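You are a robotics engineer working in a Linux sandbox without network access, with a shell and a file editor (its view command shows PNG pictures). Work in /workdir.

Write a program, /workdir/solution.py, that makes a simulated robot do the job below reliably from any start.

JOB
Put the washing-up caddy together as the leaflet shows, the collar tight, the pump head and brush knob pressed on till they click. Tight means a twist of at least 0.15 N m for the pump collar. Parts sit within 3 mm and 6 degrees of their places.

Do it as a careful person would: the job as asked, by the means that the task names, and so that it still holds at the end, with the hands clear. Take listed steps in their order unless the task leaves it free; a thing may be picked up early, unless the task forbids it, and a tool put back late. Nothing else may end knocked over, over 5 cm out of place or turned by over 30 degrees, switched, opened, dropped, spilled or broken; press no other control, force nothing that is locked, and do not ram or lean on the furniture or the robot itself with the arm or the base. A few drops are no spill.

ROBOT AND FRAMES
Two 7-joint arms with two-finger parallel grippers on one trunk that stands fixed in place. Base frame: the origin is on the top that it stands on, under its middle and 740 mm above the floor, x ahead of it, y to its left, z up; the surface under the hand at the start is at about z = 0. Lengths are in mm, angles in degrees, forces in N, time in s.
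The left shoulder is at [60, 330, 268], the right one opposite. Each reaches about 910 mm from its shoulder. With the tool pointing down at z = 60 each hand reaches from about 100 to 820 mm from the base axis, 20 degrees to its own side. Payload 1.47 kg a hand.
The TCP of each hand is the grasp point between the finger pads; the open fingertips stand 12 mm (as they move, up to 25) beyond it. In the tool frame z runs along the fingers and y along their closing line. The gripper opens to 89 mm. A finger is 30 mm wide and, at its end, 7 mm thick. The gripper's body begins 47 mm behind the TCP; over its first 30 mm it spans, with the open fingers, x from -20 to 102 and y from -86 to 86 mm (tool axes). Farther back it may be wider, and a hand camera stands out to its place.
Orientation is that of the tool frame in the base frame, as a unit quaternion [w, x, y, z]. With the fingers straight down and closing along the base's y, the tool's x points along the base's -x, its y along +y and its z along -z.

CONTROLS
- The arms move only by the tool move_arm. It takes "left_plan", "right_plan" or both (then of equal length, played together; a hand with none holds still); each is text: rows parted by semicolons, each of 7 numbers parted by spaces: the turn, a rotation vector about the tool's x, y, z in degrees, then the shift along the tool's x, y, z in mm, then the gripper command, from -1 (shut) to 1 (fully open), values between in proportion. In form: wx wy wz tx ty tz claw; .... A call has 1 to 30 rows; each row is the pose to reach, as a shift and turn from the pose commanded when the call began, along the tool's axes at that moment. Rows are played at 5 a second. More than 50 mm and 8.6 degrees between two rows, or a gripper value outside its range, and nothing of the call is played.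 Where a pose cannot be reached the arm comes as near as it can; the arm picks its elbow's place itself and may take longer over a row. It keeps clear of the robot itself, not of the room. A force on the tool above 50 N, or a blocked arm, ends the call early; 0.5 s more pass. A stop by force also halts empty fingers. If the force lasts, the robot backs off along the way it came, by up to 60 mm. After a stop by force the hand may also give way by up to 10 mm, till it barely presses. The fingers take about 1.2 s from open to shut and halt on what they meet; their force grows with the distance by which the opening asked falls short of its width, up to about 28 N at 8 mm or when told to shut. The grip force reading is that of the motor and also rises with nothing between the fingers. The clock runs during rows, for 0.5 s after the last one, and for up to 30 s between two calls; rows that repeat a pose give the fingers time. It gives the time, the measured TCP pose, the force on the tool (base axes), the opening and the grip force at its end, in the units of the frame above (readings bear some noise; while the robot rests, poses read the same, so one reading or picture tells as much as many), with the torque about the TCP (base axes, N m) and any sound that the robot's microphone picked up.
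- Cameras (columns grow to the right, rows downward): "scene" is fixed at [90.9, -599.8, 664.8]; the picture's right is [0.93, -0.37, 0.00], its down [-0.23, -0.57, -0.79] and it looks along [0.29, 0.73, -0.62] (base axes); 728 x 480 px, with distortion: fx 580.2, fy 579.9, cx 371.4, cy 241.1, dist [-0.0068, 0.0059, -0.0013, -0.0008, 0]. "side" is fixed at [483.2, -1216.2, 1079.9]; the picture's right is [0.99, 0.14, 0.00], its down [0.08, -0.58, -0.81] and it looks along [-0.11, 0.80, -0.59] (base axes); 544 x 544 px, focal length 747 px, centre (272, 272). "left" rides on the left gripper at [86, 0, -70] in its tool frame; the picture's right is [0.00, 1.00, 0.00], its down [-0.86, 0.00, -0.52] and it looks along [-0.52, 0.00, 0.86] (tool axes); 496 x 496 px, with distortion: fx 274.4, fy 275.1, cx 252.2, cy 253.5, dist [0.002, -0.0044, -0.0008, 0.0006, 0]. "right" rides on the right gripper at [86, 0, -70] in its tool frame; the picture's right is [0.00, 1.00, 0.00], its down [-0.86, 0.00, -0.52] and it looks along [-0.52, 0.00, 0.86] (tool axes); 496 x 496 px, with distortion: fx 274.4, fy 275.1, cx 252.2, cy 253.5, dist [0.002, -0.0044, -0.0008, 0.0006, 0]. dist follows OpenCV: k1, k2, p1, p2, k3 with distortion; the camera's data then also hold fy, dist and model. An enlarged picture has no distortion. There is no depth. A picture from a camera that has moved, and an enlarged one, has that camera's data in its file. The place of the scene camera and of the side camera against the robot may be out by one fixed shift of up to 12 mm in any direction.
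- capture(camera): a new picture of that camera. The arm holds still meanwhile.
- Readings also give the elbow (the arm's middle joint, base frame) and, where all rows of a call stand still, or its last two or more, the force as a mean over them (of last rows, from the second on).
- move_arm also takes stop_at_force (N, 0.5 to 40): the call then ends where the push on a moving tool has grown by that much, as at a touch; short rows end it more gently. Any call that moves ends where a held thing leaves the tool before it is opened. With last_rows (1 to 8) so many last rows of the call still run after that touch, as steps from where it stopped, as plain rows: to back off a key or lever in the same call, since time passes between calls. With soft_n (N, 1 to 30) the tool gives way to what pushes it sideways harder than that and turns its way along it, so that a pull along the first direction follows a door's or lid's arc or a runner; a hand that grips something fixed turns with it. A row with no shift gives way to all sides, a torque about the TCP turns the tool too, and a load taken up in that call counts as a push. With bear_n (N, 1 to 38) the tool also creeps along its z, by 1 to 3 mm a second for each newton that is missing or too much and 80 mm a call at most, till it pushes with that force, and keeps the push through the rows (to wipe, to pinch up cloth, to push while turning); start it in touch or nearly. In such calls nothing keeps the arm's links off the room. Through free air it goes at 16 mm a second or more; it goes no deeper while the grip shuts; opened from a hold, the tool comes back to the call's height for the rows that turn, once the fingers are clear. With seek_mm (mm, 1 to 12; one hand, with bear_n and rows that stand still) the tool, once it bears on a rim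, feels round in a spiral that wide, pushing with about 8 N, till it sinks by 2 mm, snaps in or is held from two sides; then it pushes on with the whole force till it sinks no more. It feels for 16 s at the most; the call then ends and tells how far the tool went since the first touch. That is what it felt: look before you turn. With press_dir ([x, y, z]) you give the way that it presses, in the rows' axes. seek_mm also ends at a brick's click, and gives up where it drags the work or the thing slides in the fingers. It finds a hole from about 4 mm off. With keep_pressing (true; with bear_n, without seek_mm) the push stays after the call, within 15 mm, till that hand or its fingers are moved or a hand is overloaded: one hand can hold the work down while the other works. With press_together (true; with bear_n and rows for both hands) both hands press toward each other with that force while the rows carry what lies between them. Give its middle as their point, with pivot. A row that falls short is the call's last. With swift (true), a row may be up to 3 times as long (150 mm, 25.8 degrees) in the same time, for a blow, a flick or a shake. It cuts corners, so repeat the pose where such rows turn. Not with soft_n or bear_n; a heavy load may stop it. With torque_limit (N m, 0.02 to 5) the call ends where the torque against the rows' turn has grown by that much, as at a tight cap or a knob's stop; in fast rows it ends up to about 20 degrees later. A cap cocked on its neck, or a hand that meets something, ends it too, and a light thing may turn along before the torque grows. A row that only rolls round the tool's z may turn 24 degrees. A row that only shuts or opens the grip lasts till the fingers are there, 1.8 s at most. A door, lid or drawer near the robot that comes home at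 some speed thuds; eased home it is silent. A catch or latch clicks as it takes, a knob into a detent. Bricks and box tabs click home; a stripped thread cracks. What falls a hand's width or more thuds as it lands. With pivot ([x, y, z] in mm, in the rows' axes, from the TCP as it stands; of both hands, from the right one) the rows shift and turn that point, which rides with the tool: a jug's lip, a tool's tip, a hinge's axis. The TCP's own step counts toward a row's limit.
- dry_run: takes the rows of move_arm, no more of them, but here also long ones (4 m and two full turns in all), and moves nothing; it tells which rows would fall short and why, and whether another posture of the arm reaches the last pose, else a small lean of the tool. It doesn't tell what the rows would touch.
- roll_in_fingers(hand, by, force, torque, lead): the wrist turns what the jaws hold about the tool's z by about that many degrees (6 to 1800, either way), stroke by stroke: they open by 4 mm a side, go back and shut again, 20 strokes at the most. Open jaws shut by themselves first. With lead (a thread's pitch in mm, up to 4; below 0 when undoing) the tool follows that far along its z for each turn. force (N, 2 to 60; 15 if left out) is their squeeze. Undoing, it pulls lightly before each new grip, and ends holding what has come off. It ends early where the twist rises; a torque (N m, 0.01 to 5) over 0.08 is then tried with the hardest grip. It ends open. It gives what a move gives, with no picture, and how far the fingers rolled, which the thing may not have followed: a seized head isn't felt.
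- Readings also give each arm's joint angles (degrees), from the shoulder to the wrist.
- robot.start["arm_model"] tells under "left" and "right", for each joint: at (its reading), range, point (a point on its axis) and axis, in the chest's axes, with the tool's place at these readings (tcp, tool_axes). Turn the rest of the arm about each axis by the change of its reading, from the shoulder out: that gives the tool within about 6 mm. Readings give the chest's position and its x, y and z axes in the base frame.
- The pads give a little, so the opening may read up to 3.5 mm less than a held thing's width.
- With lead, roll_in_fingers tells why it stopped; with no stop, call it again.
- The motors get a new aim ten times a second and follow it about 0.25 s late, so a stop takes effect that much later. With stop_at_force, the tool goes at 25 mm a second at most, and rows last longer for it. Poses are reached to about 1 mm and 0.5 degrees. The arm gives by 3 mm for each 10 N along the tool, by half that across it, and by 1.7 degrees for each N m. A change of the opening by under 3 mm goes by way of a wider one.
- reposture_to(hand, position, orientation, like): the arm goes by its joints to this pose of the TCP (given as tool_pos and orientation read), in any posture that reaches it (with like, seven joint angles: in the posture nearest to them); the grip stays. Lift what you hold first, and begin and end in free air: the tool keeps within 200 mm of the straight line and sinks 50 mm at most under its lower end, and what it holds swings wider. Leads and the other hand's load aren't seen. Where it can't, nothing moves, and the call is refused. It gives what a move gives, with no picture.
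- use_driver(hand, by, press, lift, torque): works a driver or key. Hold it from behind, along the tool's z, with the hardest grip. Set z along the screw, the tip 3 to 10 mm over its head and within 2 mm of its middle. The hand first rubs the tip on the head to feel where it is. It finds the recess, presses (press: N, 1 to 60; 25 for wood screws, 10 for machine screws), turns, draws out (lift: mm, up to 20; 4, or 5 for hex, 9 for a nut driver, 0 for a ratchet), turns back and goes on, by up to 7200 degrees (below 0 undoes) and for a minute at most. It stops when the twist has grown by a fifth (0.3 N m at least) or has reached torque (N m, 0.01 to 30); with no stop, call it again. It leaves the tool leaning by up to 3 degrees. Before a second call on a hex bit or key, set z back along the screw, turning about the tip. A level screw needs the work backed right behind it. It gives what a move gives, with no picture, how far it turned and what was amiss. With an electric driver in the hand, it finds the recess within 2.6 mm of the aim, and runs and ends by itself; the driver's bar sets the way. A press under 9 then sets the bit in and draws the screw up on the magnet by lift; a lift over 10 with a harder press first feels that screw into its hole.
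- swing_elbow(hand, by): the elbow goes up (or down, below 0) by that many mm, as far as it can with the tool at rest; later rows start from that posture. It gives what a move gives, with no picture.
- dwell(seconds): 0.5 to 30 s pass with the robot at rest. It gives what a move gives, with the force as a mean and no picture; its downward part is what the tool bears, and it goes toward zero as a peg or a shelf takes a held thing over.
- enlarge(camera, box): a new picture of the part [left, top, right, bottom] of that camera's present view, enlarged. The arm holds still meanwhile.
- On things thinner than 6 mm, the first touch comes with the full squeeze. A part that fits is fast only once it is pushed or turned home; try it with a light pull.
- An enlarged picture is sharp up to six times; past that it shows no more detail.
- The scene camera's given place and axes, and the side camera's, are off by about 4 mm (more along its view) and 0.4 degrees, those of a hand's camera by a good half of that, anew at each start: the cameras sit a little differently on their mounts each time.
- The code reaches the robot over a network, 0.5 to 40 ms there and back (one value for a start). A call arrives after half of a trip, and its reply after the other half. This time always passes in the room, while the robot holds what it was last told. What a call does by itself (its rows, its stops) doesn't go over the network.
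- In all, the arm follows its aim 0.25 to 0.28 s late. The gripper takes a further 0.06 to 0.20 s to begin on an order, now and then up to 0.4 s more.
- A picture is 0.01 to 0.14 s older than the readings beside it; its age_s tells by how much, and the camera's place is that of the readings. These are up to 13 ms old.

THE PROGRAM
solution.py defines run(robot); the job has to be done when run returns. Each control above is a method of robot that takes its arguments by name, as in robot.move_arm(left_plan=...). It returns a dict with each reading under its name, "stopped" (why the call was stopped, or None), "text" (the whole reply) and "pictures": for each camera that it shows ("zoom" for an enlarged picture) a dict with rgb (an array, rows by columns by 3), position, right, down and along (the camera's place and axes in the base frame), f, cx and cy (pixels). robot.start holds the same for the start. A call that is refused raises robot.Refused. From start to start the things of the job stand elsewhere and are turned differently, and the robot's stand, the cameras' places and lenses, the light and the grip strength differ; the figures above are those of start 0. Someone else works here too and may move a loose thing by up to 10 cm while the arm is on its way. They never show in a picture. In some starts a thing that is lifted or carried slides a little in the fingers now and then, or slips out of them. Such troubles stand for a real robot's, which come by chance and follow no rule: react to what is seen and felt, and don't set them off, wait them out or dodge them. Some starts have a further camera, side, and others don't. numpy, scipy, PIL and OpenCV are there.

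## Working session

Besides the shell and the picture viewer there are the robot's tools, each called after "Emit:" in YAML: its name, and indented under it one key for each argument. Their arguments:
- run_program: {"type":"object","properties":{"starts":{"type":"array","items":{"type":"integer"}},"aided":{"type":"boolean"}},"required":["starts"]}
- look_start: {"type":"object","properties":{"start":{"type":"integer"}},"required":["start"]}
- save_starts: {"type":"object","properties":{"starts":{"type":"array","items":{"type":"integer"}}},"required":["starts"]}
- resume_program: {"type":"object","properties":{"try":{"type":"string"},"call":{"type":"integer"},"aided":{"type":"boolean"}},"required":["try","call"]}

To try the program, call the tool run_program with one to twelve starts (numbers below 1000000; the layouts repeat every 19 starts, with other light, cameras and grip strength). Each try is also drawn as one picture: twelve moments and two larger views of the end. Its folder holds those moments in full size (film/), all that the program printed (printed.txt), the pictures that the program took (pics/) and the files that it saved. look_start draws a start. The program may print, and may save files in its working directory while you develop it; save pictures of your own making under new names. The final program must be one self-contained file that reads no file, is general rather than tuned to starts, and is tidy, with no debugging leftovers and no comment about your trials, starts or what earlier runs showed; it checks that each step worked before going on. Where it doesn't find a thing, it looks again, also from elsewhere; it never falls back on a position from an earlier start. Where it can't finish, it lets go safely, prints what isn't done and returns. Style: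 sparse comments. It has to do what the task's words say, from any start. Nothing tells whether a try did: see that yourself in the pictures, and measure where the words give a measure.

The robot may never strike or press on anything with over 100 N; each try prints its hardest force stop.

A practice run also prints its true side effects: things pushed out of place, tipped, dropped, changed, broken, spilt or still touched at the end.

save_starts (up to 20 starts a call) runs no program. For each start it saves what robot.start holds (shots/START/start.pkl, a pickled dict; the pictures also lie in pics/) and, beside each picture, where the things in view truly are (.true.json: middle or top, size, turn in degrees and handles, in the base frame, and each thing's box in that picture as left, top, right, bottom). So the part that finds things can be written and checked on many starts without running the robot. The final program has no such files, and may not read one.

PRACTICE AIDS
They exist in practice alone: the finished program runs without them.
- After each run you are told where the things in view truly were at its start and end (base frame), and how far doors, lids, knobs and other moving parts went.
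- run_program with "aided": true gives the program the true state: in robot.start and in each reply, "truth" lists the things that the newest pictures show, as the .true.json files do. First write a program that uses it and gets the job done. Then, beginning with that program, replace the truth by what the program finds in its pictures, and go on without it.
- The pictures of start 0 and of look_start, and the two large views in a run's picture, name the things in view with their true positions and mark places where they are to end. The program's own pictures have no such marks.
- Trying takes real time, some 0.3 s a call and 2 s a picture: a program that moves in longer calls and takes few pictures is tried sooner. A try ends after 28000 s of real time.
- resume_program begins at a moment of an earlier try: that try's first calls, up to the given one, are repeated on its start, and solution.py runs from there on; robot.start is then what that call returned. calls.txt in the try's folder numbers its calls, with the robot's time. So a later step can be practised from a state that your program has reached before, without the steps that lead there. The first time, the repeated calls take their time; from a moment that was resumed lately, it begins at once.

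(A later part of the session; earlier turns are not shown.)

```bash
cd /workdir && cat src/10_geom.py src/20_kin.py src/25_solid.py; cat dev/note.py dev/st.py build.sh
```

```text
import collections
import functools
import itertools

import cv2
import numpy as np
from scipy import ndimage
from scipy.optimize import least_squares
from scipy.sparse.csgraph import dijkstra
from scipy.spatial.transform import Rotation

X, Y, Z = np.eye(3)
HANDS = ('left', 'right')


# ---------------------------------------------------------------- geometry

def dot(a, b):
    return np.einsum('...i,...i', a, b)


def cross(a, b):
    a, b = np.asarray(a), np.asarray(b)
    return a.take([1, 2, 0], -1) * b.take([2, 0, 1], -1) - a.take([2, 0, 1], -1) * b.take([1, 2, 0], -1)


def length(v):
    return np.sqrt(dot(v, v))


def unit(v):
    v = np.asarray(v, float)
    return v / (length(v)[..., None] + 1e-12)


def rot(axis, degrees):
    """Rotation matrices about one axis, for one angle or an array of them."""
    a = np.radians(np.asarray(degrees, float))[..., None, None]
    k = cross(np.eye(3), unit(axis))
    return np.eye(3) + np.sin(a) * k + (1 - np.cos(a)) * (k @ k)


def rotvec(R):
    return Rotation.from_matrix(R).as_rotvec(degrees=True)


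def from_rotvec(w):
    return Rotation.from_rotvec(w, degrees=True).as_matrix()


def pose(p=(0, 0, 0), R=np.eye(3)):
    p, R = np.asarray(p, float), np.asarray(R, float)
    T = np.zeros(np.broadcast_shapes(p.shape[:-1], R.shape[:-2]) + (4, 4))
    T[..., :3, :3], T[..., :3, 3], T[..., 3, 3] = R, p, 1
    return T


def turn(axis, degrees):
    return pose(R=rot(axis, degrees))


def inv(T):
    R = np.swapaxes(T[..., :3, :3], -1, -2)
    return pose(-(R @ T[..., :3, 3:])[..., 0], R)


def apply(T, points):
    return np.asarray(points, float) @ np.swapaxes(T[..., :3, :3], -1, -2) + (
        T[..., None, :3, 3] if T.ndim > 2 else T[:3, 3])


def shifted(T, v):
    return pose(T[..., :3, 3] + v, T[..., :3, :3])


def angle(a, b):
    return np.degrees(np.arccos(np.clip(np.sum(unit(a) * unit(b), -1), -1, 1)))


def wrap(degrees, period=360):
    return (degrees + period / 2) % period - period / 2


def heading(v):
    return np.degrees(np.arctan2(v[1], v[0]))


def align(a, b):
    """The smallest rotation that takes direction a to direction b."""
    axis = cross(a, b)
    if length(axis) < 1e-9:
        axis = cross(a, [0.6, 0.64, 0.48])
    return rot(axis, angle(a, b))


def gap(A, B):
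    """Distance and angle between two poses."""
    return length(A[:3, 3] - B[:3, 3]), length(rotvec(A[:3, :3].T @ B[:3, :3]))


def between(A, B, s):
    return pose(A[:3, 3] + s * (B[:3, 3] - A[:3, 3]), A[:3, :3] @ from_rotvec(s * rotvec(A[:3, :3].T @ B[:3, :3])))


def about(point, R):
    """Turns about a point."""
    return pose(point - R @ point, R)


def lattice(*axes):
    return np.stack(np.meshgrid(*axes, indexing='ij'), -1).reshape(-1, len(axes))


def steps(half, step):
    return np.arange(-int(half / step), int(half / step) + 1) * step


def orthonormal(R):
    u, _, vt = np.linalg.svd(R)
    return u @ vt


DOWN = np.diag([-1.0, 1.0, -1.0])
CAMERA = pose([85.8, 0, -70.6], from_rotvec([-24.4, -24.4, 87.6]))


# ---------------------------------------------------------------- kinematics

def swing(axis, a, b):
    """The turn about axis that brings a nearest to b."""
    along = (a @ axis) * (b @ axis)
    return np.degrees(np.arctan2(cross(a, b) @ axis, np.sum(a * b, -1) - along))


def swing_twice(u, v, a, b, sign):
    """Turns about the square axes u and v (v first) that take a to b, and where they exist."""
    a, b = unit(a), unit(b)
    rest = 1 - (b @ u) ** 2 - (a @ v) ** 2
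    c = (b @ u)[..., None] * u + (a @ v)[..., None] * v + (sign * np.sqrt(np.abs(rest)))[..., None] * cross(u, v)
    return swing(u, c, b), swing(v, a, c), rest > 0


class Chain:
    """One arm as seven screw axes in the base frame."""

    def __init__(self, model, chest):
        self.zero = np.array(model['at'], float)
        self.low, self.high = np.array(model['range'], float).T
        self.points = apply(chest, model['point'])
        self.axes = unit(np.array(model['axis']) @ chest[:3, :3].T)
        self.tool = chest @ pose(model['tcp'], orthonormal(np.array(model['tool_axes']).T))
        self.shoulder, self.elbow, self.wrist = self.points[[1, 3, 5]]
        self.twists = pose(cross(self.points, self.axes), cross(np.eye(3), self.axes[:, None])) - np.diag([0, 0, 0, 1])

    def joint(self, i, change):
        a = np.radians(change)[..., None, None]
        return np.eye(4) + np.sin(a) * self.twists[i] + (1 - np.cos(a)) * (self.twists[i] @ self.twists[i])

    def links(self, q):
        turns = self.joint(slice(7), np.asarray(q, float) - self.zero)
        return list(itertools.accumulate(np.moveaxis(turns, -3, 0), np.matmul))

    def forward(self, q):
        return self.links(q)[-1] @ self.tool

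    def jacobian(self, q):
        """The tool's pose, and how it changes with each joint."""
        links = np.stack(self.links(q), -3)
        tool = links[..., 6, :, :] @ self.tool
        axes = dot(links[..., :3, :3], self.axes[:, None])
        points = dot(links[..., :3, :3], self.points[:, None]) + links[..., :3, 3]
        shift = np.radians(cross(axes, tool[..., None, :3, 3] - points))
        return tool, np.swapaxes(np.concatenate([shift, axes], -1), -1, -2)

    def postures(self, T, step=5.0):
        """All postures that reach T, sampled along the last joint."""
        last = np.repeat(np.arange(self.low[6] + 2, self.high[6], step) - self.zero[6], 4)
        wrist_sign, shoulder_sign = np.resize([1, -1], len(last)), np.resize([1, 1, -1, -1], len(last))
        A = T @ inv(self.tool) @ self.joint(6, -last)
        reach = length(apply(A, [self.wrist])[:, 0] - self.shoulder)
        axis = self.axes[3]
        upper, fore = self.shoulder - self.elbow, self.wrist - self.elbow
        cos = (upper @ upper + fore @ fore - reach ** 2) / (2 * length(upper) * length(fore))
        now = swing(axis, upper, fore)
        d4 = np.sign(now) * np.degrees(np.arccos(np.clip(cos, -1, 1))) - now
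        a = apply(inv(A), [self.shoulder])[:, 0] - self.wrist
        b = apply(self.joint(3, -d4), [self.shoulder])[:, 0] - self.wrist
        d5, d6, ok = swing_twice(self.axes[4], self.axes[5], a, b, wrist_sign)
        R = A[:, :3, :3] @ np.swapaxes(rot(axis, d4) @ rot(self.axes[4], d5) @ rot(self.axes[5], d6), 1, 2)
        d1, d2, ok2 = swing_twice(self.axes[0], self.axes[1], np.tile(self.axes[2], (len(last), 1)),
                                  R @ self.axes[2], shoulder_sign)
        R = np.swapaxes(rot(self.axes[0], d1) @ rot(self.axes[1], d2), 1, 2) @ R
        d3 = swing(self.axes[2], axis, R @ axis)
        middle = (self.low + self.high) / 2
        q = middle + wrap(np.stack([d1, d2, d3, d4, d5, d6, last], 1) + self.zero - middle)
        return q[ok & ok2 & (np.abs(cos) < 1) & (self.margin(q) > 0)]

    def margin(self, q):
        return np.minimum(q - self.low, self.high - q).min(-1)

    def follow(self, q, T, steps=4):
        """The postures that the least joint motion leads to when the tool goes straight to T."""
        q = np.array(q, float)
        for left in list(range(steps, 0, -1)) + [1]:
            now, J = self.jacobian(q)
            error = np.concatenate([(T - now)[..., :3, 3], rotvec((T @ inv(now))[..., :3, :3])], -1) / left
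            Jt = np.swapaxes(J, -1, -2)
            q = q + (Jt @ np.linalg.solve(J @ Jt + 1e-3 * np.eye(6), error[..., None]))[..., 0]
        return q


# ---------------------------------------------------------------- collision shapes

class Solids:
    """Convex pieces, each a box swept by a disc in its xy plane and by a ball."""

    def __init__(self, frames=np.zeros((0, 4, 4)), sizes=()):
        self.frames, self.sizes = np.asarray(frames, float), np.reshape(sizes, (-1, 5)).astype(float)
        self.half = self.sizes[:, :3] + self.sizes[:, 3:4] * [1, 1, 0] + self.sizes[:, 4:]

    def __add__(self, other):
        lead = np.broadcast_shapes(self.frames.shape[:-3], other.frames.shape[:-3])
        frames = [np.broadcast_to(s.frames, lead + s.frames.shape[-3:]) for s in (self, other)]
        return Solids(np.concatenate(frames, -3), np.vstack([self.sizes, other.sizes]))

    def at(self, T):
        return Solids(T[..., None, :, :] @ self.frames, self.sizes)

    def grown(self, by):
        return Solids(self.frames, self.sizes + [0, 0, 0, 0, by])

    def clearance(self, other, limit=40.0):
        """A lower bound of the distance to the other solids, for each placing of these."""
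        lead = self.frames.shape[:-3]
        if not self.frames.size or not other.frames.size:
            return np.full(lead, float(limit))
        mine = self.frames.reshape(-1, len(self.sizes), 4, 4)
        local = np.moveaxis(apply(inv(other.frames), mine[..., :3, 3].reshape(-1, 3)), 0, 1)
        far = length(np.maximum(np.abs(local) - other.half, 0)).reshape(len(mine), -1, len(other.sizes))
        k, i, j = np.nonzero(far < length(self.half)[:, None] + limit)
        result = np.full(len(mine), float(limit))
        np.minimum.at(result, k, separation(inv(other.frames)[j] @ mine[k, i], self.sizes[i], other.sizes[j]))
        return result.reshape(lead)

    def hides(self, eye, points):
        """Which of the points are out of sight from eye; the camera's own housing does not count."""
        back = inv(self.frames)
        start = apply(back, [eye])
        run = apply(back, points) - start + 1e-9
        a, b = (-self.half[:, None] - start) / run, (self.half[:, None] - start) / run
        enter = np.maximum(np.minimum(a, b).max(2), 30 / length(points - eye))
        leave = np.minimum(np.maximum(a, b).min(2), 1)
        i, j = np.nonzero(enter < leave)
        share = enter[i, j, None] + (leave - enter)[i, j, None] * np.linspace(0, 1, 7)
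        out = np.maximum(np.abs(start[i] + share[..., None] * run[i, j, None]) - self.sizes[i, None, :3], 0)
        across = np.maximum(np.hypot(out[..., 0], out[..., 1]) - self.sizes[i, 3:4], 0)
        hidden = np.zeros(len(points), bool)
        hidden[j[(np.hypot(across, out[..., 2]) <= self.sizes[i, 4:] + 1e-6).any(1)]] = True
        return hidden


def separation(T, a, b):
    """The widest gap along a few axes between pieces a, placed at T, and pieces b at the origin."""
    R, p = T[:, :3, :3], T[:, :3, 3]
    own = np.swapaxes(R, 1, 2)
    near = p
    for _ in range(3):
        far = np.clip(near, -b[:, :3], b[:, :3])
        near = p + np.einsum('nij,nj->ni', R, np.clip(np.einsum('nij,nj->ni', own, far - p), -a[:, :3], a[:, :3]))
    link = near - far
    round_a = link - own[:, 2] * np.sum(link * own[:, 2], 1, keepdims=True)
    axes = unit(np.concatenate([own, np.broadcast_to(np.eye(3), own.shape),
                                cross(own[:, :, None], np.eye(3)).reshape(-1, 9, 3),
                                np.stack([link, link * [1, 1, 0], round_a], 1)], 1) + 1e-9)
    width = 0
    for n, size in ((np.abs(axes @ R), a), (np.abs(axes), b)):
        width = width + (n @ size[:, :3, None])[..., 0] + np.hypot(n[..., 0], n[..., 1]) * size[:, 3:4] + size[:, 4:]
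    return (np.abs(axes @ p[..., None])[..., 0] - width).max(1)


def box(low, high, corner=0.0):
    half = np.abs(np.subtract(high, low)) / 2
    return Solids([pose(np.add(low, high) / 2)], [*(half - [corner, corner, 0]), corner, 0])


def drum(radius, low, high):
    return box([-radius, -radius, low], [radius, radius, high], radius)


def rod(a, b, radius):
    run = np.subtract(b, a)
    return Solids([pose(np.add(a, b) / 2, align(Z, run))], [0, 0, length(run) / 2, 0, radius])


def joined(solids):
    return sum(solids, Solids())


def tip_reach(opening):
    """How far the fingertips stand beyond the TCP."""
    return np.sqrt(55 ** 2 - (opening / 2 - 9) ** 2) - 30


@functools.lru_cache(None)
def finger_solids(opening):
    y, tip = opening / 2, tip_reach(opening)
    one = box([-15, y, tip - 42], [15, y + 7, tip]) + box([-10, y + 1, tip - 45], [10, y + 13, tip - 6])
    return one + one.at(turn(Z, 180))


@functools.lru_cache(None)
def palm_solids(opening):
    y, tip = opening / 2, tip_reach(opening)
    links = (box([-16, y + 3, tip - 56], [16, y + 20, tip - 36]) + box([-14, y - 2, -75], [14, y + 33, tip - 50])
             + box([-12, 30, -100], [12, 54 + 0.74 * y, -40 - 0.35 * y]))
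    return (links + links.at(turn(Z, 180)) + box([-21, -45, -100], [28, 45, -46], 8)
            + box([-37, -51, -152], [38, 51, -90], 22) + box([-57, -18, -119], [-30, 18, -78])
            + box([-15, -15, -30], [15, 15, 0]).at(CAMERA) + rod([90, 0, -85], [37, 0, -120], 9)
            + box([-39, -54, -182], [39, 54, -150], 30))


def hand_solids(opening):
    return finger_solids(round(opening)) + palm_solids(round(opening))


def link_solids(chain):
    """Solids for the links that follow some of the joints, as they stand at the chain's zero."""
    point, axis = chain.points, chain.axes
    fore, down = axis[4] * np.sign(axis[4] @ (point[5] - point[3])), chain.tool[:3, 2]
    return {1: rod(point[1] - 60 * axis[1], point[1] + 60 * axis[1], 60) + rod(point[1], point[2], 62),
            3: rod(point[3] - 55 * axis[3], point[3] + 55 * axis[3], 62) + rod(point[3], point[5] - 240 * fore, 60),
            4: rod(point[5] - 260 * fore, point[5] - 150 * fore, 48)
            + rod(point[5] - 150 * fore - 15 * axis[5], point[5] - 55 * axis[5], 46)
            + rod(point[5] - 55 * axis[5], point[5] + 10 * axis[5], 44),
            5: rod(point[6] - 65 * down, point[6] - 110 * down, 42) + rod(point[5], point[6] - 90 * down, 42)}


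import pickle,time,base64,zlib
np.set_printoptions(precision=1,suppress=True,linewidth=170)
_N=[0];_T0=time.time();_JOB=[None];_STATE=None
def _log(s): open('notes.txt','a').write(s+'\n')
def note(tag,thing=None,score=None,T=None,views=None,was=None,reach=None,text=None):
    job=_JOB[0]
    if not isinstance(thing,Thing): _log(f'# c{job.calls} {tag} {thing} {score} {T}');return
    s=f'#{_N[0]} c{job.calls} {time.time()-_T0:.0f}s {tag} {thing.name} {score:.2f}'
    if T is not None:
        if was is not None:
            if views: T=thing.nearest_twin(T,was)
            s+=f' d{T[:3,3]-was[:3,3]} r{rotvec(T[:3,:3]@was[:3,:3].T)}'
        else: s+=f' {T[:3,3]} z{np.round(T[:3,2]*100).astype(int)} x{heading(T[:3,0]):.0f}'
    if reach: s+=f' {reach.arm.hand} w{reach.grasp.width} tilt{angle(reach.grasp.tool[:3,2],-Z):.0f} c{reach.cost:.0f}'
    if text: s+=' '+text[:80]
    if tag in('lowered','felt','pushed'): s+=' '+' '.join(l[:60] for l in job.reading['text'].split('\n') if 'heard' in l)
    if tag=='calibrated': s+=str([np.r_[a.mount[:3,3],10*rotvec(a.mount[:3,:3])] for a in job.arms])
    _log(s)
    if views:
        pickle.dump(dict(tag=tag,name=thing.name,T=T,was=was,score=score,others={o.name:o.pose for o in job.scene.others(thing)},views=[dict(rgb=v.rgb,f=v.f,centre=v.centre,given=v.given,mount=v.arm.mount,offset=v.arm.offset,colour=v.arm.table_colour,frames=v.blinds.frames,sizes=v.blinds.sizes,hand=v.arm.hand) for v in views]),open(f'n{_N[0]}.pkl','wb'))
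    _N[0]+=1
_PLAIN=(type(None),bool,int,float,str,np.ndarray,np.floating,np.bool_)
def _plain(o): return {k:v for k,v in vars(o).items() if isinstance(v,_PLAIN) or (isinstance(v,list) and all(isinstance(x,_PLAIN) for x in v) and k not in('rests','holds'))}
def _dump(job):
    S=job.scene;start=dict(job.start0);start['pictures']={h:{**start['pictures'][h],'rgb':np.zeros((len(start['pictures'][h]['rgb']),1))} for h in HANDS}
    return dict(start=start,reading={k:v for k,v in job.reading.items() if k!='pictures'},job={k:v for k,v in _plain(job).items()},
        things={t.name:{k:v for k,v in _plain(t).items() if k in('pose','sure','fitted','tight','clicked','tries')} for t in (*S.fixtures,*S.parts)},cloths=(S.cloths.frames,S.cloths.sizes),
        arms=[(_plain(a),a.part and a.part.name) for a in job.arms])
def _load(job,st):
    S=job.scene;T={t.name:t for t in (*S.fixtures,*S.parts)}
    for n,d in st['things'].items(): vars(T[n]).update(d)
    S.cloths=Solids(*st['cloths']);vars(job).update(st['job']);job.reading=st['reading']
    for a,(d,p) in zip(job.arms,st['arms']): a.aim=a.tool;vars(a).update(d);a.part=T.get(p)
_init,_call,_advance,_stock,_recover=Rig.__init__,Rig.call,Job.advance,Rig.take_stock,Job.recover
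def _i(self,robot):
    self.calls=0;_JOB[0]=self
    if _STATE:
        class R: start=_STATE['start']
        _init(self,R);self.robot=robot
    else: _init(self,robot)
    self.start0=self.reading
def _c(self,control,**k):
    r=_call(self,control,**k);self.calls+=1
    extra=[l[:150] for l in r['text'].split('\n') if 'heard' in l or 'reach' in l]
    if [e for e in extra if 'snap' not in e] or (r['stopped'] and 'stop_at_force' not in k): _log(f'   c{self.calls} {control} {str(r["stopped"])[:100]} {extra}')
    open('trace.txt','a').write(f'c{self.calls} {control} '+' '.join(f'{a}={np.round(b,0) if isinstance(b,list) else b}' for a,b in k.items() if 'plan' not in a and a not in('orientation','position'))+''.join(f' | {h[0]} {r[h+"_tool_pos"]} w{r[h+"_width"]} F{r[h+"_force"]}' for h in HANDS if h+'_tool_pos' in r and (k.get('hand')==h or h+'_plan' in k))+(f' STOP {r["stopped"][:60]}' if r['stopped'] else '')+'\n')
    return r
def _a(self,part): pickle.dump(_dump(self),open(f's{self.calls}.pkl','wb'));return _advance(self,part)
def _r(self): pickle.dump(_dump(self),open(f's{self.calls}.pkl','wb'));return _recover(self)
def _s(self):
    if _STATE and not self.calibrated: _load(self,_STATE);self.calibrated=True
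    else: _stock(self)
Rig.__init__,Rig.call,Job.advance,Rig.take_stock,Job.recover=_i,_c,_a,_s,_r
_print=print
def print(*a):
    _print(*a);_log('>> '+' '.join(map(str,a)))
# offline access to saved states: job=state('runs/.../s123.pkl'); views,d=noted('runs/.../n12.pkl')
exec(open('/workdir/dev/env.py').read())
for f in sorted(glob.glob('/workdir/src/[6-9]*.py')): exec(compile(open(f).read(),f,'exec'))
exec(open('/workdir/dev/note.py').read().split('_init,_call,')[0])
def note(*a,**k): pass
def state(path):
    st=pickle.load(open(path,'rb'))
    class R: start=st['start']
    job=Job(R);_load(job,st);return job
def setq(job,a,q):
    T=a.chain.forward(q);job.reading=dict(job.reading);job.reading[a.hand+'_joint angles']=q;job.reading[a.hand+'_tool_pos']=T[:3,3];job.reading[a.hand+'_orientation']=np.roll(Rotation.from_matrix(T[:3,:3]).as_quat(),1)
def noted(path):
    d=pickle.load(open(path,'rb'));S=Scene();T={t.name:t for t in (*S.fixtures,*S.parts)};V=[]
    for n,p in d['others'].items(): S.put(T[n],p)
    for w in d['views']:
        v=View.__new__(View);a=FakeArm();a.mount,a.offset,a.table_colour,a.hand=w['mount'],w['offset'],w['colour'],w['hand']
        v.rgb,v.f,v.centre,v.given,v.arm,v.blinds=w['rgb'],w['f'],w['centre'],w['given'],a,Solids(w['frames'],w['sizes']);V.append(v)
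    return V,T[d['name']],d,S
def show(r): return f'{r.arm.hand[0]} w{r.grasp.width} o{r.opening:.0f} g{r.grasp.cost:.0f} c{r.cost:.0f} z{r.before[:3,2]} q{r.posture.round()}' if r else None
if __name__=='__main__' and len(sys.argv)>2 and sys.argv[0].endswith('st.py'):
    run_=(glob.glob(f'/workdir/runs/{sys.argv[1]}')+glob.glob(f'/workdir/runs/{sys.argv[1]}*'))[0];ims=[]
    for k in sys.argv[2:]:
        V,th,d,S=noted(f'{run_}/n{k}.pkl')
        ims+=[draw(v,th,d['T'],others=S.others(th)) if d['T'] is not None else v.rgb for v in V]
    mont(ims,'/workdir/v/n.png',min(4,len(ims)),400 if len(ims)>2 else None)
#!/bin/sh
# build.sh [state.pkl]: debug build, optionally resuming from a saved state
cd /workdir && cat src/*.py dev/note.py > solution.py
[ -n "$1" ] && python -c "
import base64,zlib,sys
print('_STATE=pickle.loads(zlib.decompress(base64.b64decode(%r)))'%base64.b64encode(zlib.compress(open('$1','rb').read())).decode())" >> solution.py
python -c "import ast;ast.parse(open('solution.py').read())"
```

```bash
cd /workdir && cat src/30_mesh.py; ls runs | tail -20; ls dev; cat runs/027_start2/notes.txt | cut -c1-220 | tail -70
```

```text
# ---------------------------------------------------------------- shapes

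def loft(rings, bottom=True, top=True):
    """Triangles through rings of equally many points, listed from bottom to top, anticlockwise."""
    rings = np.asarray(rings, float)
    n, m = rings.shape[:2]
    i, j = np.meshgrid(np.arange(n - 1), np.arange(m), indexing='ij')
    a, b = (i * m + j).ravel(), (i * m + (j + 1) % m).ravel()
    k = np.arange(1, m - 1)
    faces = [np.stack([a, b, b + m], 1), np.stack([a, b + m, a + m], 1)]
    faces += bottom * [np.stack([0 * k, k + 1, k], 1)] + top * [np.stack([0 * k, k, k + 1], 1) + (n - 1) * m]
    return rings.reshape(-1, 3)[np.concatenate(faces)]


def lathe(profile, closed=True, sides=24):
    a = np.arange(sides) * 2 * np.pi / sides
    k = 2 / (1 + np.cos(np.pi / sides))
    return loft([np.stack([k * r * np.cos(a), k * r * np.sin(a), z + 0 * a], 1) for r, z in profile], closed, closed)


def outline(half_x, half_y, corner, z):
    a = np.radians([0, 30, 60, 90]) if corner else np.zeros(1)
    return np.concatenate([np.stack([sx * (half_x - corner) + corner * np.cos(a + k * np.pi / 2),
                                     sy * (half_y - corner) + corner * np.sin(a + k * np.pi / 2), z + 0 * a], 1)
                           for k, (sx, sy) in enumerate([(1, 1), (-1, 1), (-1, -1), (1, -1)])])


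def block(low, high, corner=0.0, edge=0.0, top=True):
    """A box with rounded upright edges (corner) and rounded top and bottom edges (edge)."""
    middle, half = np.add(low, high) / 2, np.subtract(high, low) / 2
    a = np.radians([0, 30, 60, 90]) if edge else np.zeros(1)
    levels = list(zip(edge * (1 - np.sin(a)), half[2] - edge * (1 - np.cos(a))))
    levels = [(inset, -z) for inset, z in levels] + levels[::-1]
    return middle + loft([outline(half[0] - inset, half[1] - inset, corner and max(corner - inset, 0.05), z)
                          for inset, z in levels], top=top)


def tube(path, radius, sides=12):
    """A round bar along a path in the yz plane."""
    path = np.asarray(path, float)
    legs = unit(np.diff(path, axis=0))
    across = cross(unit(np.vstack([legs[:1], legs]) + np.vstack([legs, legs[-1:]])), X)
    a = np.arange(sides)[:, None] * 2 * np.pi / sides
    return loft([p + radius * (np.cos(a) * X + np.sin(a) * n) for p, n in zip(path, across)])


class Mesh:
    """Triangles, and the edges among them that show in a picture: creases and outlines."""

    def __init__(self, *pieces, marks=(), crease=40):
        triangles = np.concatenate(pieces)
        self.vertices, faces = np.unique(np.round(triangles.reshape(-1, 3), 4), axis=0, return_inverse=True)
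        self.faces = faces.reshape(-1, 3)
        self.normals = unit(cross(triangles[:, 1] - triangles[:, 0], triangles[:, 2] - triangles[:, 0]))
        self.planes = dot(self.normals, triangles[:, 0])
        pairs = np.sort(self.faces[:, [[0, 1], [1, 2], [2, 0]]].reshape(-1, 2), 1)
        order = np.lexsort(pairs.T)
        same = np.flatnonzero((pairs[order[1:]] == pairs[order[:-1]]).all(1))
        sides = np.stack([order[same], order[same + 1]], 1) // 3
        bend = angle(self.normals[sides[:, 0]], self.normals[sides[:, 1]])
        self.edges = self.vertices[pairs[order[same]][bend > 1]]
        self.sides, self.sharp = sides[bend > 1], bend[bend > 1] > crease
        self.marks = np.concatenate([np.stack([m, np.roll(m, -1, 0)], 1) for m in marks] or [np.zeros((0, 2, 3))])
        self.middle = (self.vertices.min(0) + self.vertices.max(0)) / 2
        self.radius = length(self.vertices - self.middle).max()

    def facing(self, eye):
        return self.normals @ eye > self.planes

    def hides(self, eye, points, slack=0.4):
        """Which of the points lie behind this shape, seen from eye."""
        front = self.facing(eye)
        corners = (self.vertices - eye)[self.faces[front]]
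        walls = unit(cross(corners[:, [1, 2, 0]], corners)).astype(np.float32)
        ways = unit(points - eye)
        inside = ways.astype(np.float32) @ walls.transpose(1, 2, 0) > -1e-6
        i, j = np.nonzero(inside[0] & inside[1] & inside[2])
        normals = self.normals[front][j]
        under = self.planes[front][j] - dot(points[i], normals)
        hidden = np.zeros(len(points), bool)
        hidden[i[under > slack * np.maximum(-dot(ways[i], normals), 0.25)]] = True
        return hidden

    def contour(self, eye, count):
        """Up to count visible edge points, and their directions."""
        front = self.facing(eye)[self.sides]
        rim = front[:, 0] != front[:, 1]
        shown = rim | self.sharp & front[:, 0]
        edges = np.concatenate([self.edges[shown], self.marks])
        runs = edges[:, 1] - edges[:, 0]
        lengths = length(cross(runs, unit(edges[:, 0] - eye))) + 1e-9
        ends = np.cumsum(lengths)
        at = (np.arange(count) + 0.5) * ends[-1] / count
        k = np.searchsorted(ends, at)
        points = edges[k, 1] - runs[k] * ((ends[k] - at) / lengths[k])[:, None]
        seen = ~self.hides(eye, points)
        return points[seen], unit(runs[k][seen])
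016_start26
016_start29
016_start30
016_start31
016_start35
016_start37
017_start2
018_start3
019_start3
020_start3
021_start3
022_start3
023_start3
024_start3
025_start3
026_start3
027_start0
027_start1
027_start10
027_start2
cal.py
e1.py
e2.py
e3.py
e4.py
e5.py
e6.py
e7.py
env.py
fit0.py
lib0.py
lib1.py
lib2.py
meas.py
mont.py
note.py
shape.py
st.py
sub.py
t10.py
t11.py
t12.py
t13.py
t14.py
t15.py
t16.py
t17.py
t18.py
t19.py
t2.py
t20.py
t3.py
t4.py
t5.py
t6.py
t7.py
t8.py
t9.py
t_kin.py
truths.py
#30 c135 488s parent pump 0.65 d[ 0.4 -0.1 -0. ] r[-0.  0. -0.]
#31 c135 488s in hand collar 0.71 d[1.3 0.8 1.8] r[-0.5 -1.9 -0. ]
#32 c137 500s lowered collar -0.32 d[ 0.4 -0.1 -0.3] r[-0.2 -0.2  0. ] 
#33 c141 507s verify collar 0.74 d[-0.7 -0.9 -0.7] r[-0.1  3.2 -0. ]
#34 c145 514s take collar 0.73 [317.3  67.8 102.3] z[  0   0 100] x-85
#35 c149 593s rolled collar 4.50 [317.4  66.  125.2] z[   0    0 -100] x-69
   c150 roll_in_fingers the twist at the wrist rose to the torque asked for []
#36 c150 661s rolled collar 7.00 [318.2  66.3 122.7] z[   0   -1 -100] x-29 the twist at the wrist rose to the torque asked for
#37 c159 680s verify collar 0.76 d[ 0.  -1.3 -7.9] r[ 0.3 -0.1  0. ]
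#38 c159 680s pick pump head 0.00 [224.4 -78.4 101.3] z[   0    0 -100] x149 left w22 tilt0 c8
#39 c163 689s take pump head 0.73 [224.5 -78.8   0. ] z[  0   0 100] x135
#40 c175 718s parent pump 0.51 d[-0.2 -1.   0. ] r[-0.  0. -0.]
#41 c175 718s in hand pump head 0.64 d[ 0.8 -1.1  1.2] r[ 0.1 -0.  -0.8]
#42 c177 724s lowered pump head 7.80 d[ 0.5 -1.2  7.8] r[-0.1  0.2 -0.3] 
#43 c179 728s lowered pump head 7.90 d[ 0.5 -0.2  7.9] r[-0.2 -0.1  0.1] 
#44 c181 732s lowered pump head 7.90 d[ 1.3 -0.8  7.9] r[-0.2  0.1  0.1] 
#45 c183 736s lowered pump head 8.20 d[ 0.1 -0.4  8.2] r[-0.2 -0.1  0.1] 
#46 c185 740s lowered pump head 7.40 d[ 0.7 -2.   7.4] r[-0.4 -0.2  0.2] 
#47 c187 745s lowered pump head 7.90 d[1.1 0.3 7.9] r[-0.2 -0.1 -0.1] 
#48 c189 751s lowered pump head 7.40 d[-0.8 -1.1  7.4] r[-0.1 -0.2 -0.1] 
#49 c191 756s lowered pump head 7.30 d[ 1.6 -1.3  7.3] r[-0.2 -0.1 -0.1] 
#50 c194 761s parent pump 0.11 d[-1.4  4.5  0. ] r[ 0. -0.  0.]
>> Trying again: the pump is not where it was
#51 c202 785s search base 0.61 [330.1 -12.1  -0. ] z[  0   0 100] x-87
#52 c207 798s confirm base 0.66 [330.2 -12.1  -0. ] z[  0   0 100] x-87
#53 c212 810s parent pump 0.13 d[-0.6  1.2  0. ] r[-0.  0.  0.]
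>> Trying again: the pump is not where it was
#54 c221 839s search base 0.60 [330.3 -11.9  -0. ] z[  0   0 100] x-87
#55 c227 856s confirm base 0.57 [330.2 -12.    0. ] z[  0   0 100] x-87
#56 c232 870s parent pump 0.14 d[-1.   3.1 -0. ] r[ 0.  0. -0.]
>> Trying again: the pump is not where it was
#57 c241 912s search base 0.62 [330.6 -12.   -0. ] z[  0   0 100] x-87
#58 c249 938s confirm base 0.58 [330.3 -12.4   0. ] z[  0   0 100] x-87
#59 c254 950s parent pump 0.15 d[-0.5  1.3  0. ] r[-0.  0.  0.]
>> Trying again: the pump is not where it was
#60 c262 973s search base 0.63 [330.2 -12.1  -0. ] z[  0   0 100] x-87
#61 c270 1004s confirm base 0.59 [330.1 -12.3   0. ] z[  0   0 100] x-87
#62 c275 1016s parent pump 0.14 d[-1.1  3.3  0. ] r[-0.  0. -0.]
>> Trying again: the pump is not where it was
#63 c283 1045s search base 0.59 [331.  -12.2  -0. ] z[  0   0 100] x-87
#64 c291 1071s confirm base 0.58 [330.5 -12.5   0. ] z[  0   0 100] x-87
#65 c296 1082s parent pump 0.15 d[-0.3  1.1  0. ] r[-0.  0.  0.]
>> Trying again: the pump is not where it was
#66 c302 1099s search base 0.55 [330.8 -11.9  -0. ] z[  0   0 100] x-87
#67 c310 1120s confirm base 0.58 [330.6 -12.2   0. ] z[  0   0 100] x-87
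#68 c315 1131s parent pump 0.16 d[-0.7  3.2  0. ] r[-0.  0.  0.]
>> Trying again: the pump is not where it was
#69 c322 1149s search base 0.59 [330.5 -12.3  -0. ] z[  0   0 100] x-87
#70 c331 1184s confirm base 0.62 [330.  -11.6  -0. ] z[  0   0 100] x-87
#71 c337 1196s parent pump 0.17 d[-0.8  1.3  0. ] r[-0.  0.  0.]
>> Trying again: the pump is not where it was
#72 c346 1216s search base 0.58 [330.4 -12.2   0. ] z[  0   0 100] x-88
#73 c354 1236s confirm base 0.60 [330.7 -12.    0. ] z[  0   0 100] x-87
#74 c360 1248s parent pump 0.18 d[-0.9  4.   0. ] r[-0.  0.  0.]
>> Trying again: the pump is not where it was
#75 c368 1267s search base 0.53 [330.5 -12.2  -0. ] z[  0   0 100] x-87
#76 c375 1287s confirm base 0.61 [330.8 -12.1  -0. ] z[  0   0 100] x-87
#77 c380 1297s parent pump 0.16 d[-1.2  3.7 -0. ] r[-0. -0. -0.]
>> Trying again: the pump is not where it was
#78 c389 1318s search base 0.59 [330.8 -12.   -0. ] z[  0   0 100] x-87
#79 c397 1338s confirm base 0.57 [330.7 -12.3   0. ] z[  0   0 100] x-87
#80 c402 1346s parent pump 0.15 d[-0.3  1.1  0. ] r[-0.  0.  0.]
>> Trying again: the pump is not where it was
#81 c413 1366s search base 0.56 [330.6 -11.8  -0. ] z[  0   0 100] x-87
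#82 c422 1390s confirm base 0.56 [330.5 -12.    0. ] z[  0   0 100] x-87
#83 c431 1412s parent pump 0.19 d[-0.9  4.4  0. ] r[-0. -0.  0.]
>> Trying again: the pump is not where it was
>> Trying again: there is no room to put the pump head down
>> Trying again: there is no room to put the pump head down
>> Not done: pump head, grate, brush head, knob, rail
```

```bash
cd /workdir && grep -E "^c(17[3-9]|18[0-4]|19[0-4]) " runs/027_start2/trace.txt | cut -c1-230; for s in 0 1 10; do echo == $s; grep -E "head|knob|heard" runs/027_start$s/notes.txt | grep -v search | cut -c1-200; done
```

```text
c173 reposture_to hand=right like=[  5. -29.   2. 141.  48.  77.  72.] | r [350.5, -125.7, 302.0] w88.3 F[0.6, 0.1, -0.1]
c174 enlarge camera=left box=[165 206 338 379]
c175 enlarge camera=right box=[210 155 292 238]
c176 move_arm stop_at_force=5 | l [316.1, 69.2, 168.3] w21.6 F[-0.2, 0.0, -0.9]
c177 move_arm stop_at_force=4 | l [316.9, 67.7, 162.4] w21.6 F[0.0, 0.2, -0.8] STOP stopped in row 6 (left hand): the force on the tool changed 
c178 move_arm  | l [316.3, 68.6, 163.4] w21.6 F[-0.2, -0.5, -1.2]
c179 move_arm stop_at_force=4 | l [316.9, 68.7, 162.5] w21.6 F[-0.6, -1.5, 0.5] STOP stopped in row 4 (left hand): the force on the tool changed 
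c180 move_arm  | l [316.9, 69.2, 163.1] w21.6 F[-0.6, 0.4, -1.3]
c181 move_arm stop_at_force=4 | l [317.7, 68.1, 162.5] w21.6 F[-0.7, -0.8, 0.6] STOP stopped in row 3 (left hand): the force on the tool changed 
c182 move_arm  | l [315.9, 69.7, 163.1] w21.6 F[-0.2, -0.2, -0.4]
c183 move_arm stop_at_force=4 | l [316.5, 68.5, 162.8] w21.6 F[0.5, 0.6, 0.8] STOP stopped in row 3 (left hand): the force on the tool changed 
c184 move_arm  | l [317.1, 67.9, 163.3] w21.6 F[-0.3, -0.1, -0.9]
c190 move_arm  | l [317.5, 67.9, 162.4] w21.6 F[-0.1, 1.0, -1.3]
c191 move_arm stop_at_force=4 | l [318.0, 67.6, 161.9] w21.6 F[-0.4, 0.1, 0.7] STOP stopped in row 3 (left hand): the force on the tool changed 
c192 move_arm stop_at_force=5 | l [316.7, 68.4, 177.9] w21.6 F[0.2, 0.4, -1.9]
c193 enlarge camera=left box=[165 205 339 379]
c194 enlarge camera=right box=[210 155 293 238]
== 0
#47 c236 842s pick pump head 0.00 [285.4 452.2 104.3] z[   0    0 -100] x100 left w22 tilt0 c30
#48 c240 848s take pump head 0.72 [285.9 450.6   0. ] z[  0   0 100] x-95
#50 c255 891s confirm pump head 0.70 [215.3 499.2   0.9] z[  0   0 100] x-103
#51 c255 892s pick pump head 0.00 [215.1 499.3 105.2] z[   0    0 -100] x92 left w22 tilt0 c34
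#52 c258 905s take pump head 0.72 [215.4 498.9   0.9] z[  0   0 100] x-103
#54 c272 964s in hand pump head 0.68 d[-0.7  0.7  0.2] r[ 0.  -0.4 -0.1]
#55 c274 971s lowered pump head 7.36 d[ 0.5 -0.5  7.4] r[ 0.3  0.  -0. ] 
#56 c276 975s lowered pump head 7.26 d[-0.1 -1.2  7.3] r[ 0.3  0.  -0. ] 
#57 c278 978s lowered pump head 7.36 d[ 1.2 -1.3  7.4] r[ 0.2  0.2 -0. ] 
#58 c280 982s lowered pump head 7.16 d[-0.6 -0.7  7.2] r[ 0.2  0.1 -0. ] 
#59 c282 986s lowered pump head 7.46 d[ 0.1 -2.2  7.5] r[ 0.2  0.1 -0.2] 
#60 c284 990s lowered pump head 7.06 d[0.9 0.  7.1] r[ 0.3  0.  -0. ] 
#61 c286 994s lowered pump head 6.36 d[-0.4 -0.5  6.4] r[ 0.2  0.2 -0. ] 
#62 c287 1000s pushed pump head 1.26 d[ 0.1 -0.9  1.3] r[-0.1 -0.3 -0. ] heard: snap
#63 c291 1006s verify pump head 0.68 d[-0.7 -0.1  1.1] r[0.7 1.1 0.8]
#79 c332 1119s pick brush head 0.00 [ 385.4 -135.3  133.5] z[   0    0 -100] x134 right w47 tilt0 c10
#80 c337 1127s take brush head 0.49 [ 385.9 -135.2   24. ] z[  0   0 100] x0
#82 c352 1161s in hand brush head 0.62 d[ 1.3 -0.3 -1.3] r[-0.1 -0.4  0. ]
#83 c354 1168s lowered brush head 0.13 d[-0.4 -0.5  0.1] r[-0.  -0.   0.1] 
#84 c358 1176s verify brush head 0.64 d[-0.6 -0.3  0.5] r[ 0.  -0.2 -0. ]
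#85 c358 1176s pick knob 0.00 [ 390.  -233.6  130.8] z[   0    0 -100] x28 right w36 tilt0 c8
#86 c363 1184s take knob 0.58 [ 390.1 -234.1   24. ] z[  0   0 100] x-1
#87 c378 1262s parent brush head 0.66 d[ 0.3 -0.6  0. ] r[-0.  0.  0.]
#88 c378 1262s in hand knob 0.55 d[-1.  -0.3 -1. ] r[ 0.1 -0.   0. ]
#89 c380 1267s lowered knob 0.47 d[ 0.2 -0.4  0.5] r[ 0.2 -0.1  0. ] heard: snap
#90 c381 1271s pushed knob 0.17 d[0.3 0.8 0.2] r[ 0.3 -0.1  0. ] 
#91 c385 1277s verify knob 0.64 d[-0.3  0.4  0.4] r[ 0.  -0.4 -0. ]
#98 c417 1395s verify pump head 0.67 d[-0.4 -0.8  1.2] r[0.6 1.  0.8]
#99 c423 1403s verify knob 0.54 d[0.  0.3 0.6] r[0. 0. 0.]
== 1
#37 c149 600s pick pump head 0.00 [316.3 266.3 115.3] z[   0    0 -100] x157 right w22 tilt0 c18
#38 c153 606s take pump head 0.76 [316.3 266.6  14. ] z[  0   0 100] x172
#40 c164 637s in hand pump head 0.65 d[-0.9 -0.2  0.5] r[-0.9 -0.2 -1.6]
#41 c166 644s lowered pump head 6.82 d[-0.   0.6  6.8] r[ 0.2  0.1 -0.1] 
#42 c167 651s pushed pump head 0.82 d[-0.2  1.2  0.8] r[ 0.1  0.1 -0.1] heard: snap
#43 c171 659s verify pump head 0.67 d[-0.8  0.6  0.9] r[ 0.  -0.1  0.7]
#50 c197 727s pick brush head 0.00 [ 312.2 -173.6  133.5] z[   0    0 -100] x-28 left w47 tilt0 c10
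#51 c201 733s take brush head 0.58 [ 312.7 -173.5   24. ] z[  0   0 100] x1
#53 c211 772s in hand brush head 0.62 d[-0.1  0.2 -1.1] r[-0.3 -0.3 -0. ]
#54 c213 779s lowered brush head 0.43 d[-0.6 -0.2  0.4] r[0.1 0.2 0. ] 
#55 c217 786s verify brush head 0.62 d[-0.3 -1.3  0.4] r[-0.2 -0.2  0. ]
#56 c217 786s pick knob 0.00 [ 317.6 -253.3  130.8] z[   0    0 -100] x-29 left w36 tilt0 c16
#57 c222 795s take knob 0.57 [ 318.3 -253.4   24. ] z[  0   0 100] x1
#58 c232 828s parent brush head 0.58 d[-0.8  0.8  0. ] r[ 0. -0. -0.]
#59 c232 828s in hand knob 0.56 d[ 0.2 -0.5  0.5] r[ 0.4  0.2 -0. ]
#60 c234 835s lowered knob 0.77 d[-0.   0.1  0.8] r[ 0.1 -0.3  0. ] heard: snap
#61 c235 839s pushed knob 0.07 d[ 0.5 -1.6  0.1] r[ 0.1 -0.3  0. ] 
#62 c239 847s verify knob 0.53 d[0.2 0.  0.3] r[ 0.1  0.1 -0. ]
#69 c275 947s verify pump head 0.62 d[-0.5  0.9  0.7] r[0.4 0.4 0.8]
#70 c279 954s verify knob 0.57 d[ 0.4 -0.  -0. ] r[-0.8  0.6  0. ]
== 10
#35 c137 585s pick pump head 0.00 [388.8 429.6 115.3] z[   0    0 -100] x66 left w22 tilt0 c10
#36 c141 592s take pump head 0.73 [389.1 429.7  14. ] z[  0   0 100] x82
#38 c152 626s in hand pump head 0.67 d[-0.9 -0.7 -0.7] r[-0.7 -0.1 -0.3]
#39 c154 633s lowered pump head 5.90 d[-0.1 -0.   5.9] r[ 0.  -0.1  0.3] 
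#40 c155 639s pushed pump head 0.20 d[ 1.6 -1.   0.2] r[ 0.  -0.1  0.3] heard: snap
#41 c159 647s verify pump head 0.64 d[-0.6  0.6  0.5] r[ 0.2  1.1 -0.6]
#48 c179 703s pick brush head 0.00 [335.6 -80.8 133.6] z[   0    0 -100] x28 right w47 tilt0 c9
#49 c183 709s take brush head 0.51 [335.9 -81.   24. ] z[  0   0 100] x-2
#51 c200 778s in hand brush head 0.59 d[-0.1 -0.4 -0.2] r[-0.4  0.6  0. ]
#52 c202 785s lowered brush head 0.56 d[-0.5  0.1  0.6] r[-0.2 -0.  -0. ] 
#53 c206 792s verify brush head 0.68 d[-0.4 -0.1  0.2] r[-0.3  0.5 -0. ]
#54 c206 792s pick knob 0.00 [ 341.6 -161.8  130.8] z[   0    0 -100] x28 right w36 tilt0 c7
#55 c210 798s take knob 0.52 [ 341.5 -160.9   24. ] z[  0   0 100] x-3
#56 c220 822s parent brush head 0.67 d[0.4 0.  0. ] r[ 0. -0.  0.]
#57 c220 823s in hand knob 0.51 d[ 0.6 -0.5 -0.3] r[-0.9 -0.2  0. ]
#58 c222 830s lowered knob 0.80 d[-0.1  0.4  0.8] r[-0.3 -0.1 -0. ] heard: snap
#59 c223 835s pushed knob -0.30 d[ 0.7  1.2 -0.3] r[-0.1 -0.2 -0. ] 
#60 c227 841s verify knob 0.59 d[-0.3  0.8  0.2] r[-0. -0. -0.]
#134 c451 1477s verify pump head 0.69 d[-1.7  0.7  0.9] r[ 1.   1.7 -0.5]
#135 c456 1483s verify knob 0.55 d[-0.3  0.4  0.3] r[-1.4  0.5 -0. ]
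```

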